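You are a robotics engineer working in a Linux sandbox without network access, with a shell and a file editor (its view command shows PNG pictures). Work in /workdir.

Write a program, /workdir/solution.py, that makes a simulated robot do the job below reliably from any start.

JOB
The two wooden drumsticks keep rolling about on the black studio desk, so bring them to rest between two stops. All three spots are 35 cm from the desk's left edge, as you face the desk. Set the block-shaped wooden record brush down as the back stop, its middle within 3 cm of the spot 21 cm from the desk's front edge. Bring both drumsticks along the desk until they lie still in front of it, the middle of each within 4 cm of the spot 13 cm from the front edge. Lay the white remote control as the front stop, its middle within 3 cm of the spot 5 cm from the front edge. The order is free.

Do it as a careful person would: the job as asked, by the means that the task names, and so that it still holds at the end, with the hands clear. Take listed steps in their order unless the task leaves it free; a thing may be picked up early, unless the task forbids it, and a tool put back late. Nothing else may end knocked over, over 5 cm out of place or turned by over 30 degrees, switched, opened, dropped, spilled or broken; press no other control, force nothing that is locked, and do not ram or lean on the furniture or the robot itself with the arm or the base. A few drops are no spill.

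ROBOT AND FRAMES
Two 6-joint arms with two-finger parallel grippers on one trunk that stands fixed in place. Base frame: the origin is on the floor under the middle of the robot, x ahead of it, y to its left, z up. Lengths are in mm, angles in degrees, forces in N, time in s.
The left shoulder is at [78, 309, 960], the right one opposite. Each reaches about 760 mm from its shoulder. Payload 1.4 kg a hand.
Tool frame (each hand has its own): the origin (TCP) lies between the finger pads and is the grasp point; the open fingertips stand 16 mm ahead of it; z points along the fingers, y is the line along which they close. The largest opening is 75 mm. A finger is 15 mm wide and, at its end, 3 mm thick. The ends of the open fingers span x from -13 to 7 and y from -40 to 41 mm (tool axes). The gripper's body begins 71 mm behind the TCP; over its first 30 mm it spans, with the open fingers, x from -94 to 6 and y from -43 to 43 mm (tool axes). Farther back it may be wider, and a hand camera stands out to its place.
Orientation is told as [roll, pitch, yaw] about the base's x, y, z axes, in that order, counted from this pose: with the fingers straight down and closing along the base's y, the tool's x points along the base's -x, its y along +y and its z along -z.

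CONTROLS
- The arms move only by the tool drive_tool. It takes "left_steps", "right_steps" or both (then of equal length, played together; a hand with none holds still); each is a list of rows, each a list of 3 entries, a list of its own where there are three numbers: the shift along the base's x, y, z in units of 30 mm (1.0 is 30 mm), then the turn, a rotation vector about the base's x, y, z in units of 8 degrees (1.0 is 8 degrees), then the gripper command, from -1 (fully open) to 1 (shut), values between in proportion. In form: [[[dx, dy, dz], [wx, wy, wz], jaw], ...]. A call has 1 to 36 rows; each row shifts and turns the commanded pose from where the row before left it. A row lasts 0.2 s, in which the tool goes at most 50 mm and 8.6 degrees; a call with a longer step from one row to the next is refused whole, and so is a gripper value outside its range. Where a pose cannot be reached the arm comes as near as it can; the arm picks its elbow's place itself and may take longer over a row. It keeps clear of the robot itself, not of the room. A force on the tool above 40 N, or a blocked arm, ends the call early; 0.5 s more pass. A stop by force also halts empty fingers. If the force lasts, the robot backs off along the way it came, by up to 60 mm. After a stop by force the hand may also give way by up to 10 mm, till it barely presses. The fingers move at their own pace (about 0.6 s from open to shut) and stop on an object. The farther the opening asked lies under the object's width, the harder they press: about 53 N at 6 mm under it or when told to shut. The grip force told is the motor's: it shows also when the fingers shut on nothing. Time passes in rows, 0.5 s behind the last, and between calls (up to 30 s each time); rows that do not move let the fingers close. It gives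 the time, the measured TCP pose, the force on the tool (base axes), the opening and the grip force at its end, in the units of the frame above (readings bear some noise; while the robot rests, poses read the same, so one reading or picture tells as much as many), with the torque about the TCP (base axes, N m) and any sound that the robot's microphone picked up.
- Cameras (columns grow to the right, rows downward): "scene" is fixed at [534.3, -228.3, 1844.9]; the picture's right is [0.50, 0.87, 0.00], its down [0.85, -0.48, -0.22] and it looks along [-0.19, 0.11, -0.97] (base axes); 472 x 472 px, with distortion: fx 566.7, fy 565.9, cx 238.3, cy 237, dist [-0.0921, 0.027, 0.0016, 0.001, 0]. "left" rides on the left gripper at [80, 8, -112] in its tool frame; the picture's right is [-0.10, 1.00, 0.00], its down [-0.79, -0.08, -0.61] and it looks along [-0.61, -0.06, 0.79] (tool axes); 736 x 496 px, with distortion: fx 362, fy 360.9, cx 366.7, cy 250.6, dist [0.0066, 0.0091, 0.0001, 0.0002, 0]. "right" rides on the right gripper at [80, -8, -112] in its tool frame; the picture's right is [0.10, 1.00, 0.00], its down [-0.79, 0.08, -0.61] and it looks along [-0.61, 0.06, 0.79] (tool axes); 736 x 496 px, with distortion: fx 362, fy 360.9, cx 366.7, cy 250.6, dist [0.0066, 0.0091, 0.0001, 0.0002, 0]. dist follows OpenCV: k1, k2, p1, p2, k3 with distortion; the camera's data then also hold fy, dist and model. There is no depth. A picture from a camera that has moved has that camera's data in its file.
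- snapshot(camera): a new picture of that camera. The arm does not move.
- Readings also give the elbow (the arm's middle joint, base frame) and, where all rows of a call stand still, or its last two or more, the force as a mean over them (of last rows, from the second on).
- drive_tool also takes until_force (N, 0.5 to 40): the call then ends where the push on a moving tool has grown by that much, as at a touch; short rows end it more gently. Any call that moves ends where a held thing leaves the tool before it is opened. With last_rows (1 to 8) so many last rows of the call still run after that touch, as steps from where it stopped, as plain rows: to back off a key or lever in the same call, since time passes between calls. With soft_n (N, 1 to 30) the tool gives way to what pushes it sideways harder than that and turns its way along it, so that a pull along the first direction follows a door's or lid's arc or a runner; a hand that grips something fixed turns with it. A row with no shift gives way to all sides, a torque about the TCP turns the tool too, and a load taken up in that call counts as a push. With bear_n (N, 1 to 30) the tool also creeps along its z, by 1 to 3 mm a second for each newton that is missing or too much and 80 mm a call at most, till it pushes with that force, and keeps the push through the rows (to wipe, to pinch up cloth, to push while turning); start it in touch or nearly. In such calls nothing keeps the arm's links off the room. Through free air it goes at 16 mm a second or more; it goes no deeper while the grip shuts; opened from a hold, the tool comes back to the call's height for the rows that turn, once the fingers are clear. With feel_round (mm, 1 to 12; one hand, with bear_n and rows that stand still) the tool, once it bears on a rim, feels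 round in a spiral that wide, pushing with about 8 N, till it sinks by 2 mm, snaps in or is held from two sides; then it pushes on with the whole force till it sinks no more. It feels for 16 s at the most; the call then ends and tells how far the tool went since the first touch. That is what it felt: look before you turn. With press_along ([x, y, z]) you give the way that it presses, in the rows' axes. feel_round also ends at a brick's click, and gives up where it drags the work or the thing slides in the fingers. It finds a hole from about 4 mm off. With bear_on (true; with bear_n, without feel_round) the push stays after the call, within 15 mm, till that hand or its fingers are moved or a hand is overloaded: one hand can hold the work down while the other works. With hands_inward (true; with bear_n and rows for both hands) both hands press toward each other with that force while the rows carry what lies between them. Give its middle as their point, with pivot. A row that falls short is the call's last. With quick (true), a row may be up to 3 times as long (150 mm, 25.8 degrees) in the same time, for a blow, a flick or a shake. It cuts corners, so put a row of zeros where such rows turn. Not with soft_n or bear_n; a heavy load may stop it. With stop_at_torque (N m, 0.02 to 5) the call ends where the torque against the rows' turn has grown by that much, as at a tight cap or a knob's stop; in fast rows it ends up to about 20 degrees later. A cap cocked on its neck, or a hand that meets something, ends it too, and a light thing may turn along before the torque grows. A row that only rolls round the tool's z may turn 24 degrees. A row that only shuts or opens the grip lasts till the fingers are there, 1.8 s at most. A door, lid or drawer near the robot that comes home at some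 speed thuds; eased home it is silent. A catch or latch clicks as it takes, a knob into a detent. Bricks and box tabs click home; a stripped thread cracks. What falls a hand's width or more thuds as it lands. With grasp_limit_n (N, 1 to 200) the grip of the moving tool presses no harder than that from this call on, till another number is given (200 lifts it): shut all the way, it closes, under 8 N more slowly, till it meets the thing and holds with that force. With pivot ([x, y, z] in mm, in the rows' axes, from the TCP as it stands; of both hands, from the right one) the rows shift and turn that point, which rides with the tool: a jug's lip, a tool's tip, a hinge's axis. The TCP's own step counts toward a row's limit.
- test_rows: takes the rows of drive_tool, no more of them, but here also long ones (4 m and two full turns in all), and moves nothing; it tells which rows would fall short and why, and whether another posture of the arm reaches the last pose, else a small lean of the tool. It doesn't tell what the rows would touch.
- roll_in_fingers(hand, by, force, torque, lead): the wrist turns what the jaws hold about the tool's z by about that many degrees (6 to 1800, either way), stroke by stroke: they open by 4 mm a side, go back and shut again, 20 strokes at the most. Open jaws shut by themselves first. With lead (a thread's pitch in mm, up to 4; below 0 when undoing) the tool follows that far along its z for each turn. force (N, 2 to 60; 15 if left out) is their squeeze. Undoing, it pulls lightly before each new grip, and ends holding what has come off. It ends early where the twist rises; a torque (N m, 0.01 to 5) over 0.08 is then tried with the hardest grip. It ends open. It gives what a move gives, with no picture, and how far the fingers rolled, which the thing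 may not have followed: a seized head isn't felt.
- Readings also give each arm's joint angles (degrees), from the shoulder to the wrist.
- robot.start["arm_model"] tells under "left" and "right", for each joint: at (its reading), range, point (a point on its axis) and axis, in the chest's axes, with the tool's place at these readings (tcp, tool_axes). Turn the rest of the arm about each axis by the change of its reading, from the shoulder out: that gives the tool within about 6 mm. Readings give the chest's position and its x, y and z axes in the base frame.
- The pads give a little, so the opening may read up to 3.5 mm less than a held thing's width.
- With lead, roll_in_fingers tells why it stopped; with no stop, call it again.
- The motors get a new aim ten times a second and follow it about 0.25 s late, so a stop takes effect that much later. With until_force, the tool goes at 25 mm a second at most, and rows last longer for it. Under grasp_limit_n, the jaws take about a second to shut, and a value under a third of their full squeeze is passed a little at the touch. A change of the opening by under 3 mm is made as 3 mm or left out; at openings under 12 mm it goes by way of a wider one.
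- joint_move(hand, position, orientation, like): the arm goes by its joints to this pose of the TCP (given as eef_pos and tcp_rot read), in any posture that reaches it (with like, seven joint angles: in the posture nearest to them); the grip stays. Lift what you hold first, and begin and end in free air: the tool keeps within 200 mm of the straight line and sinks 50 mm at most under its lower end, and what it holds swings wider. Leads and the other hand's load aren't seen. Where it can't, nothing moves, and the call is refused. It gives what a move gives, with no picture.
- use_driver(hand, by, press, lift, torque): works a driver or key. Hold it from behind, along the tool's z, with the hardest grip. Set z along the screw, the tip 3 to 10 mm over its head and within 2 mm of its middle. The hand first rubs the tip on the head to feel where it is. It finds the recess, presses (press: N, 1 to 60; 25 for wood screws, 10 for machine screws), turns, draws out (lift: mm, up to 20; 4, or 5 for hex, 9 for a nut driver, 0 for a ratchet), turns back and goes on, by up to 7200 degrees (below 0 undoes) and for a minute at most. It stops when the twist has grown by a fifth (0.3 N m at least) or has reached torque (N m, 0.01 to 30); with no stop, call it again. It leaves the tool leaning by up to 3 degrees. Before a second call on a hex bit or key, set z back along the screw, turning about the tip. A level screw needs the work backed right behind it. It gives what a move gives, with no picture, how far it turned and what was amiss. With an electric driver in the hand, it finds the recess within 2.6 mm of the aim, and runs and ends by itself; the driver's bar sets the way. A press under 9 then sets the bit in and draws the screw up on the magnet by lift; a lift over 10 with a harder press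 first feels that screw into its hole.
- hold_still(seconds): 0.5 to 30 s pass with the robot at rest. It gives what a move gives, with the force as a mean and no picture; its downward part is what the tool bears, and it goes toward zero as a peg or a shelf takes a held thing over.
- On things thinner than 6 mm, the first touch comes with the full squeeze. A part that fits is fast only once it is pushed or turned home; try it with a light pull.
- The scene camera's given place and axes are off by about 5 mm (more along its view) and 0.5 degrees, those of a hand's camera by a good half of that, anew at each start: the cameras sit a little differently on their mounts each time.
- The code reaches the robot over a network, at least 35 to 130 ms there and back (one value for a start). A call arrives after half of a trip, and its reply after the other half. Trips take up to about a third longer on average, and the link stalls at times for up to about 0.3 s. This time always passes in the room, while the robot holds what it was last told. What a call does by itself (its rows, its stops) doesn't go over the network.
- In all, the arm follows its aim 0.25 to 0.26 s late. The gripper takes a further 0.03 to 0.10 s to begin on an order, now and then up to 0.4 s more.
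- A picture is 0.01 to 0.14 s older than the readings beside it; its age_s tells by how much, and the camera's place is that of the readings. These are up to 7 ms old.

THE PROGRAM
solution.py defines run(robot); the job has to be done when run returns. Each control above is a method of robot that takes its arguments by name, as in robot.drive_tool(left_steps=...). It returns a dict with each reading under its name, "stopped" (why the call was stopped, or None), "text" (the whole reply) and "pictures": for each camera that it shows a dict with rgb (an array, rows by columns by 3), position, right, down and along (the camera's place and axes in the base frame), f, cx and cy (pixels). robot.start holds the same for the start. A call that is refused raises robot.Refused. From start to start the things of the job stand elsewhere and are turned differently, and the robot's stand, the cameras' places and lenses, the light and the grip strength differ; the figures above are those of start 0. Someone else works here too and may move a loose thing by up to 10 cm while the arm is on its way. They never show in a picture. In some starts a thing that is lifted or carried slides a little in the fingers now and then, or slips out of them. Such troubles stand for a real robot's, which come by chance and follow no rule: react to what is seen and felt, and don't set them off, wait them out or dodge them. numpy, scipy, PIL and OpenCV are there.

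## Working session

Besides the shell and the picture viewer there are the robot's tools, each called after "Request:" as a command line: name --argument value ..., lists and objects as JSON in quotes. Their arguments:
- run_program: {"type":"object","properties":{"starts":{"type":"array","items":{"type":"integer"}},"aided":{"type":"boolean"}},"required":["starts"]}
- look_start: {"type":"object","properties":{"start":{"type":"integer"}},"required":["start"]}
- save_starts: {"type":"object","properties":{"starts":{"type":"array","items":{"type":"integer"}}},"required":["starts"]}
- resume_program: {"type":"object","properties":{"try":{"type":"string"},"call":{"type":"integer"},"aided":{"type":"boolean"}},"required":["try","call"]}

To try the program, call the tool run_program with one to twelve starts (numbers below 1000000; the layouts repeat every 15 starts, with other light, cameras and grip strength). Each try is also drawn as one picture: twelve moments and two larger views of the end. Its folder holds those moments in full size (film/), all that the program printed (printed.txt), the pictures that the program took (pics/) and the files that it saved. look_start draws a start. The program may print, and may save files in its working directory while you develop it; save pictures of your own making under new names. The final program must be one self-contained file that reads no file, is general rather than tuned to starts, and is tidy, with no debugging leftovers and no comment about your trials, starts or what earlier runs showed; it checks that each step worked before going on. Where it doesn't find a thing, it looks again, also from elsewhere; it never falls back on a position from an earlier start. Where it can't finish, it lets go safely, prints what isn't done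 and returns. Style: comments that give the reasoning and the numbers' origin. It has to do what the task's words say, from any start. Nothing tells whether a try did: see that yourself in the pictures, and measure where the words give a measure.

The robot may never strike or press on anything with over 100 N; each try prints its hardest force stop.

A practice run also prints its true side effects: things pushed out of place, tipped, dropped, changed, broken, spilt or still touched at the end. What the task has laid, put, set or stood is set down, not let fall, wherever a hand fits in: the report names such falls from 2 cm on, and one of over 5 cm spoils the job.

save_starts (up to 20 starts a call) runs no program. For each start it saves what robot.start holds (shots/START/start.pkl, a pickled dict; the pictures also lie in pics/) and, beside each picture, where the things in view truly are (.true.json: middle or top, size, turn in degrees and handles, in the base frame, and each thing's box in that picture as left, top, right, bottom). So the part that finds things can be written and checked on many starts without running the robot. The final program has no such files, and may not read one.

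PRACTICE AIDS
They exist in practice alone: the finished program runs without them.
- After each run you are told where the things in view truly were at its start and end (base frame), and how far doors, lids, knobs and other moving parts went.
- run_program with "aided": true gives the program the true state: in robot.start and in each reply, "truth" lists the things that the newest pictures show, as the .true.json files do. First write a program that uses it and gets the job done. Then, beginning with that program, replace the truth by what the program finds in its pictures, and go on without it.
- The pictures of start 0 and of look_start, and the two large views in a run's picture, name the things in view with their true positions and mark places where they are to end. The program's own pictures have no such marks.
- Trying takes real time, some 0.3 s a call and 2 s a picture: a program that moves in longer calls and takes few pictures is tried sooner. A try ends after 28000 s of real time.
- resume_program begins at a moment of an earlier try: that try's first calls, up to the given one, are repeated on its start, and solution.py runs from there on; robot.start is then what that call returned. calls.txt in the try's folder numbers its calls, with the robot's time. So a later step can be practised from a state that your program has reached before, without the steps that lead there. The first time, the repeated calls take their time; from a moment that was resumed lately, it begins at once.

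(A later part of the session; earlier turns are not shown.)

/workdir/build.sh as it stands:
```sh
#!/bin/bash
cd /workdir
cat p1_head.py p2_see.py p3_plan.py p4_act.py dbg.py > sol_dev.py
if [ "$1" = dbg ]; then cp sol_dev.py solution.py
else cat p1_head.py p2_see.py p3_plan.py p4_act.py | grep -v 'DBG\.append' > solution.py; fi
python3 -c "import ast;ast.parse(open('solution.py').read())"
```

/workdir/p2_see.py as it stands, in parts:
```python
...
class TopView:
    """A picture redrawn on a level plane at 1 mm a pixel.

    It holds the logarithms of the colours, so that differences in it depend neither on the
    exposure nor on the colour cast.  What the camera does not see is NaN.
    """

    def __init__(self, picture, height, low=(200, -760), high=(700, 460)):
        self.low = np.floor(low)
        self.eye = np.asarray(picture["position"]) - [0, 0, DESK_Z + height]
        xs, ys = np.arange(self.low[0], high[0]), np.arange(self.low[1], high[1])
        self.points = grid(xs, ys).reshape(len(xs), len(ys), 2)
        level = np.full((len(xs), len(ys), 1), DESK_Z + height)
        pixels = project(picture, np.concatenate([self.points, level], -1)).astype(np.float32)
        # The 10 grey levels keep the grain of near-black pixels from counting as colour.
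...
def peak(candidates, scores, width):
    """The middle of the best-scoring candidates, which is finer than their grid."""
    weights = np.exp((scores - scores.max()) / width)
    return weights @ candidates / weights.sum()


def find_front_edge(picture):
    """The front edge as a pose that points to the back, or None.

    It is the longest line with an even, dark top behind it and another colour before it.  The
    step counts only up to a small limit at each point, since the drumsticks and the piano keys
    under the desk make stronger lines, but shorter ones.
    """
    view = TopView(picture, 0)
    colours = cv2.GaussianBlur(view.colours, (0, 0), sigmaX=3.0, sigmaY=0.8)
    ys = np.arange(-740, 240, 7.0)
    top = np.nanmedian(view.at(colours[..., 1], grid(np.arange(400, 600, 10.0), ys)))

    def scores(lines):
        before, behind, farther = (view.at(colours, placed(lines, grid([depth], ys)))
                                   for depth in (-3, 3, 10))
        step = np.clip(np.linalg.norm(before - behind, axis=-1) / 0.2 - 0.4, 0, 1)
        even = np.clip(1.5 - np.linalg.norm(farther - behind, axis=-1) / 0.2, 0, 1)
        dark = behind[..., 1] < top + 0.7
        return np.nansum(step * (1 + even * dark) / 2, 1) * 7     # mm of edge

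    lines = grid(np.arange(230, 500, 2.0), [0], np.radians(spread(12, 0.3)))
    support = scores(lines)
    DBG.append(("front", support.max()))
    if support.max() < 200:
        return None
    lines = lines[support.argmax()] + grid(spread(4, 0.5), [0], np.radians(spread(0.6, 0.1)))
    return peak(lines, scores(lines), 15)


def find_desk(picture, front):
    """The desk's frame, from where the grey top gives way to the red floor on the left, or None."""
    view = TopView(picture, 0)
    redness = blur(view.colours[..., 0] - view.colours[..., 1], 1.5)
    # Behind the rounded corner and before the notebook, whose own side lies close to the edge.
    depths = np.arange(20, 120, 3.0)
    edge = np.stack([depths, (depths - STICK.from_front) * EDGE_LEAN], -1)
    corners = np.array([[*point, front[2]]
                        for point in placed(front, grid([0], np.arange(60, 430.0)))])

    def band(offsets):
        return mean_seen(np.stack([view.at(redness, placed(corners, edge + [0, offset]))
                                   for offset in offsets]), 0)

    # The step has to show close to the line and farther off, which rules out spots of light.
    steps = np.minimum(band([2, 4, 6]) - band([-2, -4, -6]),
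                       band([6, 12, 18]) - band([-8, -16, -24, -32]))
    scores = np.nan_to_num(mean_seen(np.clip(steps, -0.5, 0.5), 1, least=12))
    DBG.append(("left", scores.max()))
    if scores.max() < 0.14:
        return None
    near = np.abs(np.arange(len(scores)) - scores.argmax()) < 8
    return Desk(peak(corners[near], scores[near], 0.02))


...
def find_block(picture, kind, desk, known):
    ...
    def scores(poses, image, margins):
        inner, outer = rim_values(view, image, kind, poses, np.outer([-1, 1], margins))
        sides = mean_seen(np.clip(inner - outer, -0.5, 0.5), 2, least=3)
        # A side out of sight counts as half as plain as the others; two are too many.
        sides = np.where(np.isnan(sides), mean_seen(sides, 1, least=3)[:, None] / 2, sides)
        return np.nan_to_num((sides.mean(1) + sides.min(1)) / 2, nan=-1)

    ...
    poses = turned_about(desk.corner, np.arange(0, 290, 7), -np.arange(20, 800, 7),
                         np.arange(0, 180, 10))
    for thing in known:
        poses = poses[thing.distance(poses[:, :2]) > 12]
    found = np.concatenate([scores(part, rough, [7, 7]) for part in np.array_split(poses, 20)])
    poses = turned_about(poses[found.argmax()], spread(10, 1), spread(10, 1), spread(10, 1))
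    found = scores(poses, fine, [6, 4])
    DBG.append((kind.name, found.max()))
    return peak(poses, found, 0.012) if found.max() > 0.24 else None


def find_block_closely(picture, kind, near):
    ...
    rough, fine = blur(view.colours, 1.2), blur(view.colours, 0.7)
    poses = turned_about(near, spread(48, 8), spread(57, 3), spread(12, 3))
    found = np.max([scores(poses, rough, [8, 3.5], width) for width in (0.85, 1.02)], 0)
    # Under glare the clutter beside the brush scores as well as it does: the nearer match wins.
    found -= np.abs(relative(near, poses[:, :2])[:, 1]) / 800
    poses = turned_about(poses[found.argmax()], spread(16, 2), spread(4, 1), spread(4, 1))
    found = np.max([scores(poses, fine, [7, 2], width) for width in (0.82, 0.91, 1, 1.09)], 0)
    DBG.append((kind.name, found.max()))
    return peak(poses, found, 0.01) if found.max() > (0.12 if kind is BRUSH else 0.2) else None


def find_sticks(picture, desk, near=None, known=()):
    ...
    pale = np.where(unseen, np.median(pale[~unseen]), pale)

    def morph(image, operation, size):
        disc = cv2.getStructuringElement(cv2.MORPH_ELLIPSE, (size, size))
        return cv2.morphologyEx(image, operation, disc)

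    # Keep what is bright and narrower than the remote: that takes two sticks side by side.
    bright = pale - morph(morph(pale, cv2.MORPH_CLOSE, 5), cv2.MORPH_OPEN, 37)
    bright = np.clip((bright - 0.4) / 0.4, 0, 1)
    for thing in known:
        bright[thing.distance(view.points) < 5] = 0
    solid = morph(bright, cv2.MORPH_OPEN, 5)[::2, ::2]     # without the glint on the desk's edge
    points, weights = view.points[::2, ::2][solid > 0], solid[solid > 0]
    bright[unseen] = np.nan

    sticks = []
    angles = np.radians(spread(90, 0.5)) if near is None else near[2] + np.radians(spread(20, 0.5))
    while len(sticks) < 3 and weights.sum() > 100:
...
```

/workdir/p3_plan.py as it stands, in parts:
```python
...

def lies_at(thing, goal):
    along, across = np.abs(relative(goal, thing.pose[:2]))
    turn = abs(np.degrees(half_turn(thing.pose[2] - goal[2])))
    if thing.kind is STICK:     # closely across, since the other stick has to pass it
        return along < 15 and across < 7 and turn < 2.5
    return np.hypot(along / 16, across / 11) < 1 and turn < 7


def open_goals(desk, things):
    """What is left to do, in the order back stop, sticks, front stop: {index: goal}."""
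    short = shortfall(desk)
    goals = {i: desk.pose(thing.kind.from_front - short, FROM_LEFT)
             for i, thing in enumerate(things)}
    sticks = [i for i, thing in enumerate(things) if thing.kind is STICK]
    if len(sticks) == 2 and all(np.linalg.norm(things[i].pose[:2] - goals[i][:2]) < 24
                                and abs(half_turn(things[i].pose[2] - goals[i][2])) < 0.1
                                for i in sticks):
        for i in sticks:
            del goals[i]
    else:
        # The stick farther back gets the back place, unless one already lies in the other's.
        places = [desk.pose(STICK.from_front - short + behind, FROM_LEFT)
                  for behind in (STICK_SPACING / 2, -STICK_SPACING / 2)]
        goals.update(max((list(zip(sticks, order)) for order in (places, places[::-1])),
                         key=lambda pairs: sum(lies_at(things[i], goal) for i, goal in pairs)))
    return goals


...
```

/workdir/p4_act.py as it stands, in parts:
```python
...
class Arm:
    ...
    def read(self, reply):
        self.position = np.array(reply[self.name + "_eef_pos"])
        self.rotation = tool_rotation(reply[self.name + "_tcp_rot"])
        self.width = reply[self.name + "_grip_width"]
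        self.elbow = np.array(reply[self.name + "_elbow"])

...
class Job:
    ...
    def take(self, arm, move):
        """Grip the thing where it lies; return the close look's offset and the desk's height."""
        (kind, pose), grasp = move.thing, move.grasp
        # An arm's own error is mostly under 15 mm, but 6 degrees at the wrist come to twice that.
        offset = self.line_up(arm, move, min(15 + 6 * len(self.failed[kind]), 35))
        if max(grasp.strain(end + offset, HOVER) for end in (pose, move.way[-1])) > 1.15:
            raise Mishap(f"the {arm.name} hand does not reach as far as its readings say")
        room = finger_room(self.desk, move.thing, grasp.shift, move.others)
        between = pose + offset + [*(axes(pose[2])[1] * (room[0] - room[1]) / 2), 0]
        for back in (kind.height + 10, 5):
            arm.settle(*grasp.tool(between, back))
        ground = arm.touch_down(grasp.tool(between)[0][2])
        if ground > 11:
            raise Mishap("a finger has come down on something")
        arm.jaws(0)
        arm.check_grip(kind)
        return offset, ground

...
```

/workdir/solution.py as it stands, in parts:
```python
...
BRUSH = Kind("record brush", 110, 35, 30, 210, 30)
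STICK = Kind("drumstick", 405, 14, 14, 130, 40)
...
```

Request:
run_program --starts '[315,319]' --aided true

```text
start 315: the program ran to its end; ended at 266 s after 170 calls; force stops 0; side effects: none; picture: runs/024_start315/film.png
truly, at the start (base frame, mm): velvet brush middle [530.0, 21.0, 795.0], turned -90.0 degrees; studio desk top [490.0, -520.0, 780.0], turned -90.0 degrees; drumstick middle [430.0, -293.0, 787.0], turned -90.0 degrees; drumstick middle [385.0, -293.0, 787.0], turned -90.0 degrees; remote control middle [414.0, 173.0, 787.0], turned -160.0 degrees; music keyboard lowest d sharp key middle [415.0, -192.0, 649.0], turned to -0.0 degrees (shut 0.0, open 4.0); music keyboard lowest c sharp key middle [415.0, -169.0, 649.0], turned to -0.0 degrees (shut 0.0, open 4.0); music keyboard lowest d key middle [376.0, -180.0, 643.0], turned to -0.0 degrees (shut 0.0, open 4.0); music keyboard lowest e key middle [383.0, -205.0, 643.0], turned to -0.0 degrees (shut 0.0, open 4.0); music keyboard lowest c key middle [383.0, -155.0, 643.0], turned to -0.0 degrees (shut 0.0, open 4.0); music keyboard lowest f key middle [383.0, -226.0, 643.0], turned to -0.0 degrees (shut 0.0, open 4.0); music keyboard lowest f sharp key middle [415.0, -239.0, 649.0], turned to -0.0 degrees (shut 0.0, open 4.0); music keyboard lowest g key middle [376.0, -251.0, 643.0], turned to -0.0 degrees (shut 0.0, open 4.0); remote control brightness eight key middle [398.0, 182.0, 794.0], slid to -0.0 (shut 0.0, open 1.0); remote control brightness seven key middle [409.0, 186.0, 794.0], slid to -0.0 (shut 0.0, open 1.0); music keyboard lowest g sharp key middle [415.0, -263.0, 649.0], turned to -0.0 degrees (shut 0.0, open 4.0)
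truly, at the end (base frame, mm): velvet brush middle [555.0, -53.0, 795.0], turned -91.0 degrees; studio desk top [490.0, -520.0, 780.0], turned -90.0 degrees; drumstick middle [495.0, -58.0, 787.0], turned -90.0 degrees; drumstick middle [459.0, -56.0, 787.0], turned -89.0 degrees; remote control middle [406.0, -59.0, 787.0], turned 180.0 degrees; music keyboard low g key middle [376.0, -415.0, 643.0], turned to -0.0 degrees (shut 0.0, open 4.0); music keyboard low a key middle [376.0, -439.0, 643.0], turned to -0.0 degrees (shut 0.0, open 4.0); music keyboard low f key middle [383.0, -390.0, 643.0], turned to -0.0 degrees (shut 0.0, open 4.0); music keyboard low d key middle [376.0, -345.0, 643.0], turned to -0.0 degrees (shut 0.0, open 4.0); music keyboard low e key middle [383.0, -370.0, 643.0], turned to -0.0 degrees (shut 0.0, open 4.0); music keyboard low b key middle [383.0, -464.0, 643.0], turned to -0.0 degrees (shut 0.0, open 4.0); music keyboard middle c key middle [383.0, -484.0, 643.0], turned to -0.0 degrees (shut 0.0, open 4.0); music keyboard low c key middle [383.0, -320.0, 643.0], turned to -0.0 degrees (shut 0.0, open 4.0); music keyboard middle d key middle [376.0, -509.0, 643.0], turned to -0.0 degrees (shut 0.0, open 4.0); music keyboard low f sharp key middle [415.0, -404.0, 649.0], turned to -0.0 degrees (shut 0.0, open 4.0); music keyboard low g sharp key middle [415.0, -427.0, 649.0], turned to -0.0 degrees (shut 0.0, open 4.0)
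truly, parts that move: music keyboard lowest d sharp key turns from 0 (shut) to 4 (open) degrees: -0 at the start, -0 to -0 on the way, -0 at the end; music keyboard lowest c sharp key turns from 0 (shut) to 4 (open) degrees: -0 at the start, -0 to -0 on the way, -0 at the end; music keyboard lowest d key turns from 0 (shut) to 4 (open) degrees: -0 at the start, -0 to -0 on the way, -0 at the end; music keyboard lowest e key turns from 0 (shut) to 4 (open) degrees: -0 at the start, -0 to -0 on the way, -0 at the end; music keyboard lowest c key turns from 0 (shut) to 4 (open) degrees: -0 at the start, -0 to -0 on the way, -0 at the end; music keyboard lowest f key turns from 0 (shut) to 4 (open) degrees: -0 at the start, -0 to -0 on the way, -0 at the end; music keyboard lowest f sharp key turns from 0 (shut) to 4 (open) degrees: -0 at the start, -0 to -0 on the way, -0 at the end; music keyboard lowest g key turns from 0 (shut) to 4 (open) degrees: -0 at the start, -0 to -0 on the way, -0 at the end
Done: record brush 9 mm from its spot.
Done: drumstick 12 mm from its spot.
Done: drumstick 24 mm from its spot.
Done: remote control 4 mm from its spot.

start 319: the program ran to its end; ended at 226 s after 148 calls; force stops 0; side effects: none; picture: runs/024_start319/film.png
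truly, at the start (base frame, mm): velvet brush middle [493.0, -56.0, 795.0], turned -90.0 degrees; studio desk top [490.0, -520.0, 780.0], turned -90.0 degrees; drumstick middle [430.0, -293.0, 787.0], turned -90.0 degrees; drumstick middle [385.0, -293.0, 787.0], turned -90.0 degrees; remote control middle [400.0, 101.0, 787.0], turned -160.0 degrees; remote control brightness eight key middle [384.0, 110.0, 794.0], slid to -0.0 (shut 0.0, open 1.0); remote control brightness five key middle [391.0, 93.0, 794.0], slid to -0.0 (shut 0.0, open 1.0); remote control brightness two key middle [397.0, 76.0, 794.0], slid to -0.0 (shut 0.0, open 1.0); remote control pink key middle [403.0, 59.0, 794.0], slid to -0.0 (shut 0.0, open 1.0); remote control brightness seven key middle [395.0, 114.0, 794.0], slid to -0.0 (shut 0.0, open 1.0); remote control brightness four key middle [401.0, 97.0, 794.0], slid to -0.0 (shut 0.0, open 1.0); remote control brightness one key middle [408.0, 80.0, 794.0], slid to -0.0 (shut 0.0, open 1.0); remote control blue key middle [414.0, 63.0, 794.0], slid to -0.0 (shut 0.0, open 1.0); remote control brightness six key middle [406.0, 118.0, 794.0], slid to -0.0 (shut 0.0, open 1.0); remote control brightness three key middle [412.0, 101.0, 794.0], slid to -0.0 (shut 0.0, open 1.0); remote control white key middle [418.0, 84.0, 794.0], slid to -0.0 (shut 0.0, open 1.0)
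truly, at the end (base frame, mm): velvet brush middle [552.0, -57.0, 795.0], turned -88.0 degrees; studio desk top [490.0, -520.0, 780.0], turned -90.0 degrees; drumstick middle [495.0, -62.0, 787.0], turned -90.0 degrees; drumstick middle [461.0, -62.0, 787.0], turned -90.0 degrees; remote control middle [403.0, -54.0, 787.0], turned 179.0 degrees; music keyboard low g key middle [376.0, -415.0, 643.0], turned to -0.0 degrees (shut 0.0, open 4.0); music keyboard low a key middle [376.0, -439.0, 643.0], turned to -0.0 degrees (shut 0.0, open 4.0); music keyboard low d key middle [376.0, -345.0, 643.0], turned to -0.0 degrees (shut 0.0, open 4.0); music keyboard low f key middle [383.0, -390.0, 643.0], turned to -0.0 degrees (shut 0.0, open 4.0); music keyboard low e key middle [383.0, -370.0, 643.0], turned to -0.0 degrees (shut 0.0, open 4.0); music keyboard low b key middle [383.0, -464.0, 643.0], turned to -0.0 degrees (shut 0.0, open 4.0); music keyboard low c key middle [383.0, -320.0, 643.0], turned to -0.0 degrees (shut 0.0, open 4.0); music keyboard middle c key middle [383.0, -484.0, 643.0], turned to -0.0 degrees (shut 0.0, open 4.0); music keyboard lowest b key middle [383.0, -299.0, 643.0], turned to -0.0 degrees (shut 0.0, open 4.0); remote control pink key middle [391.0, -94.0, 794.0], slid to -0.0 (shut 0.0, open 1.0); music keyboard middle d key middle [376.0, -509.0, 643.0], turned to -0.0 degrees (shut 0.0, open 4.0)
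truly, parts that move: remote control brightness eight key slides from 0 (shut) to 1 (open) mm: -0 at the start, -0 to -0 on the way, -0 at the end; remote control brightness five key slides from 0 (shut) to 1 (open) mm: -0 at the start, -0 to -0 on the way, -0 at the end; remote control brightness two key slides from 0 (shut) to 1 (open) mm: -0 at the start, -0 to -0 on the way, -0 at the end; remote control pink key slides from 0 (shut) to 1 (open) mm: -0 at the start, -0 to -0 on the way, -0 at the end; remote control brightness seven key slides from 0 (shut) to 1 (open) mm: -0 at the start, -0 to -0 on the way, -0 at the end; remote control brightness four key slides from 0 (shut) to 1 (open) mm: -0 at the start, -0 to -0 on the way, -0 at the end; remote control brightness one key slides from 0 (shut) to 1 (open) mm: -0 at the start, -0 to -0 on the way, -0 at the end; remote control blue key slides from 0 (shut) to 1 (open) mm: -0 at the start, -0 to -0 on the way, -0 at the end
Done: record brush 13 mm from its spot.
Done: drumstick 11 mm from its spot.
Done: drumstick 23 mm from its spot.
Done: remote control 5 mm from its spot.
```

```bash
cd /workdir && for r in 315 319; do echo == $r; grep -E "^(MOVE|SURVEY|PRELUDE)|MISHAP|touch " runs/024_start$r/log.txt | cut -c1-170 | sed -n 3,12p; grep -E "snap" runs/024_start$r/log.txt | cut -c1-130 | sed -n 7,20p; done
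```

```text
== 315
SURVEY (348.9,297.1,0.2) reco(527.1,24.0,90.0) drum(426.8,-289.0,89.9) drum(381.2,-289.0,89.8) remo(411.8,177.3,109.5)
PRELUDE DONE
SURVEY (348.9,297.1,0.2) reco(527.0,24.3,90.2) drum(440.2,-289.0,90.0) drum(419.4,-288.4,90.4) remo(411.8,177.1,109.5)
MOVE ('record brush', array([ -1.,   0., -32., -10.,   0.]), ['(527.0,24.3,90.2)', '(553.0,-52.3,90.2)'], 0.0, None)
  touch 0.7
  touch 4.9
SURVEY (348.9,297.1,0.2) reco(551.6,-50.0,88.9) drum(440.2,-289.0,90.0) drum(419.3,-288.4,90.4) remo(411.8,177.3,109.6)
MOVE ('drumstick', array([ -1.,   0., -20.,   0.,   0.]), ['(440.2,-289.0,90.0)', '(440.2,-289.0,90.0)', '(490.7,-288.8,90.2)', '(490.0,-52.5,90.2)'], 0.0, None)
  touch -2.1
  touch 1.7
  #15 snap7 right velv[530, 21, 795]90 drum[430, -293, 787]90 drum[385, -293, 787]90 remo[414, 173, 787]20
  #18 snap8 right velv[530, 21, 795]90 drum[430, -293, 787]90 drum[385, -293, 787]90 remo[414, 173, 787]20
  #28 snap9 scene velv[530, 21, 795]90 drum[443, -293, 787]90/t100 drum[423, -292, 787]91/t27 remo[414, 173, 787]20
  #30 snap10 right velv[530, 21, 795]90 drum[443, -293, 787]90/t100 drum[423, -292, 787]91/t27 remo[414, 173, 787]20
  #32 snap11 right velv[530, 21, 795]90 drum[443, -293, 787]90/t100 drum[423, -292, 787]91/t27 remo[414, 173, 787]20
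  #39 snap12 scene velv[526, 21, 801]90 drum[443, -293, 787]90/t100 drum[423, -292, 787]91/t27 remo[414, 173, 787]20
  #42 snap13 scene velv[553, -51, 811]90/t1 drum[443, -293, 787]90/t100 drum[423, -292, 787]91/t27 remo[414, 173, 787]20
  #49 snap14 scene velv[555, -53, 795]89 drum[443, -293, 787]90/t100 drum[423, -292, 787]91/t27 remo[414, 173, 787]20
  #51 snap15 right velv[555, -53, 795]89 drum[443, -293, 787]90/t100 drum[423, -292, 787]91/t27 remo[414, 173, 787]20
  #54 snap16 right velv[555, -53, 795]89 drum[443, -293, 787]90/t100 drum[423, -292, 787]91/t27 remo[414, 173, 787]20
  #61 snap17 scene velv[555, -53, 795]89 drum[448, -292, 787]91/t80 drum[423, -292, 787]91/t27 remo[414, 173, 787]20
  #63 snap18 scene velv[555, -53, 795]89 drum[493, -292, 788]90/t80 drum[423, -292, 787]91/t27 remo[414, 173, 787]20
  #65 snap19 scene velv[555, -53, 795]89 drum[495, -221, 788]90/t80 drum[423, -292, 787]91/t27 remo[414, 173, 787]20
  #67 snap20 scene velv[555, -53, 795]89 drum[493, -138, 788]90/t81 drum[423, -292, 787]91/t27 remo[414, 173, 787]20
== 319
SURVEY (348.7,284.9,0.6) reco(491.2,-60.7,91.1) drum(430.0,-295.0,90.3) drum(384.6,-295.2,90.2) remo(398.0,94.5,110.4)
PRELUDE DONE
SURVEY (348.7,284.9,0.6) reco(491.4,-59.7,91.5) drum(465.0,-295.0,90.2) drum(424.8,-294.4,91.8) remo(398.0,94.4,110.4)
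MOVE ('record brush', array([  -1., -180.,   20.,    0.,    0.]), ['(491.4,-59.7,91.5)', '(555.3,-63.0,90.6)'], 0.0, None)
  touch -0.2
  touch 3.6
SURVEY (348.7,284.9,0.6) reco(549.8,-61.4,92.3) drum(459.3,-295.0,90.4) drum(425.1,-294.0,91.6) remo(398.0,94.6,110.4)
MOVE ('drumstick', array([ -1.,   0., -20.,   0.,   0.]), ['(459.3,-295.0,90.4)', '(458.8,-245.0,90.4)', '(494.2,-244.6,90.6)', '(492.3,-63.6,90.6)'], 0.0, None)
  touch 0.5
  touch 1.1
  #14 snap7 right velv[493, -56, 795]90 drum[430, -293, 787]90 drum[385, -293, 787]90 remo[400, 101, 787]20
  #17 snap8 right velv[493, -56, 795]90 drum[430, -293, 787]90 drum[385, -293, 787]90 remo[400, 101, 787]20
  #28 snap9 scene velv[493, -56, 795]90 drum[465, -293, 787]90/t86 drum[425, -291, 787]91/t45 remo[400, 101, 787]20
  #30 snap10 right velv[493, -56, 795]90 drum[465, -293, 787]90/t86 drum[425, -291, 787]91/t45 remo[400, 101, 787]20
  #33 snap11 right velv[493, -56, 795]90 drum[465, -293, 787]90/t86 drum[425, -291, 787]91/t45 remo[400, 101, 787]20
  #41 snap12 scene velv[493, -54, 811]91/t2 drum[460, -293, 787]90/t124 drum[425, -291, 787]91/t45 remo[400, 101, 787]20
  #44 snap13 scene velv[553, -56, 803]91/t2 drum[460, -293, 787]90/t124 drum[425, -291, 787]91/t45 remo[400, 101, 787]20
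  #50 snap14 scene velv[552, -57, 795]92 drum[460, -293, 787]90/t124 drum[425, -291, 787]91/t45 remo[400, 101, 787]20
  #52 snap15 right velv[552, -57, 795]92 drum[460, -293, 787]90/t124 drum[425, -291, 787]91/t45 remo[400, 101, 787]20
  #57 snap16 right velv[552, -57, 795]92 drum[460, -293, 787]90/t124 drum[425, -291, 787]91/t45 remo[400, 101, 787]20
  #64 snap17 scene velv[552, -57, 795]92 drum[463, -292, 787]90/t118 drum[425, -291, 787]91/t45 remo[400, 101, 787]20
  #68 snap18 scene velv[552, -57, 795]92 drum[462, -245, 787]90/t119 drum[425, -291, 787]91/t45 remo[400, 101, 787]20
  #72 snap19 scene velv[552, -57, 795]92 drum[495, -238, 788]91/t118 drum[425, -291, 787]91/t45 remo[400, 101, 787]20
  #78 snap20 scene velv[552, -57, 795]92 drum[498, -185, 787]90/t119 drum[425, -291, 787]91/t45 remo[400, 101, 787]20
```

```bash
cd /workdir && python3 - <<'EOF'
def sub(path, pairs):
    s = open(path).read()
    for a, b in pairs:
        assert s.count(a) == 1, (path, a)
        s = s.replace(a, b)
    open(path, "w").write(s)
sub("p2_see.py", [
("""    It holds the logarithms of the colours, so that differences in it depend neither on the
    exposure nor on the colour cast.  What the camera does not see is NaN.
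""", """    It holds the logarithms of the colours, so that differences in it depend neither on the
    exposure nor on the colour cast: a step of 0.2 is a change by a fifth, well above the grain.
    What the camera does not see is NaN.  By default it spans the desk within the arms' reach.
"""),
("""    if support.max() < 200:
""", """    if support.max() < 200:     # a fifth of the length that is searched
"""),
("""    if scores.max() < 0.14:
""", """    if scores.max() < 0.14:     # under half of the step between the top and the floor
"""),
("""    return peak(poses, found, 0.012) if found.max() > 0.24 else None
""", """    # Half of the full score, which an outline with one blank side cannot reach.
    return peak(poses, found, 0.012) if found.max() > 0.24 else None
"""),
("""    return peak(poses, found, 0.01) if found.max() > (0.12 if kind is BRUSH else 0.2) else None
""", """    # Half of the full score for the remote; the brown brush stands out less.
    return peak(poses, found, 0.01) if found.max() > (0.12 if kind is BRUSH else 0.2) else None
"""),
("""    bright = np.clip((bright - 0.4) / 0.4, 0, 1)
""", """    bright = np.clip((bright - 0.4) / 0.4, 0, 1)     # 1.5 to 2.2 times as bright as the desk
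"""),
])
sub("p3_plan.py", [
("""def lies_at(thing, goal):
""", '''def lies_at(thing, goal):
    """Whether a thing is near enough to its goal: about half of the task's tolerance, or less."""
'''),
("""    sticks = [i for i, thing in enumerate(things) if thing.kind is STICK]
    if len(sticks) == 2""", """    sticks = [i for i, thing in enumerate(things) if thing.kind is STICK]
    # Sticks that both lie well within their tolerance need no places of their own.
    if len(sticks) == 2"""),
])
sub("p4_act.py", [
("""        if ground > 11:
""", """        if ground > 11:     # more than the readings err by, and less than the lowest thing's height
"""),
])
EOF
./build.sh && awk 'length>100 {print FILENAME":"FNR": "length": "$0}' solution.py; grep -c DBG solution.py; python3 -c "import solution"; cp solution.py clean_v2.py; grep -n -i -E "open\(|pickle|truth|trial|debug" solution.py; python3 - <<'EOF'
import ast,re
src=open('/workdir/solution.py').read(); t=ast.parse(src)
names=set()
for n in ast.walk(t):
    if isinstance(n,(ast.FunctionDef,ast.ClassDef)): names.add(n.name)
    if isinstance(n,ast.Name) and isinstance(n.ctx,ast.Store): names.add(n.id)
    if isinstance(n,ast.alias): names.add(n.asname or n.name)
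print([n for n in names if len(re.findall(r'\b'+re.escape(n)+r'\b',src))<2], len(src.splitlines()))
EOF
```

```text
0
[] 1061
```

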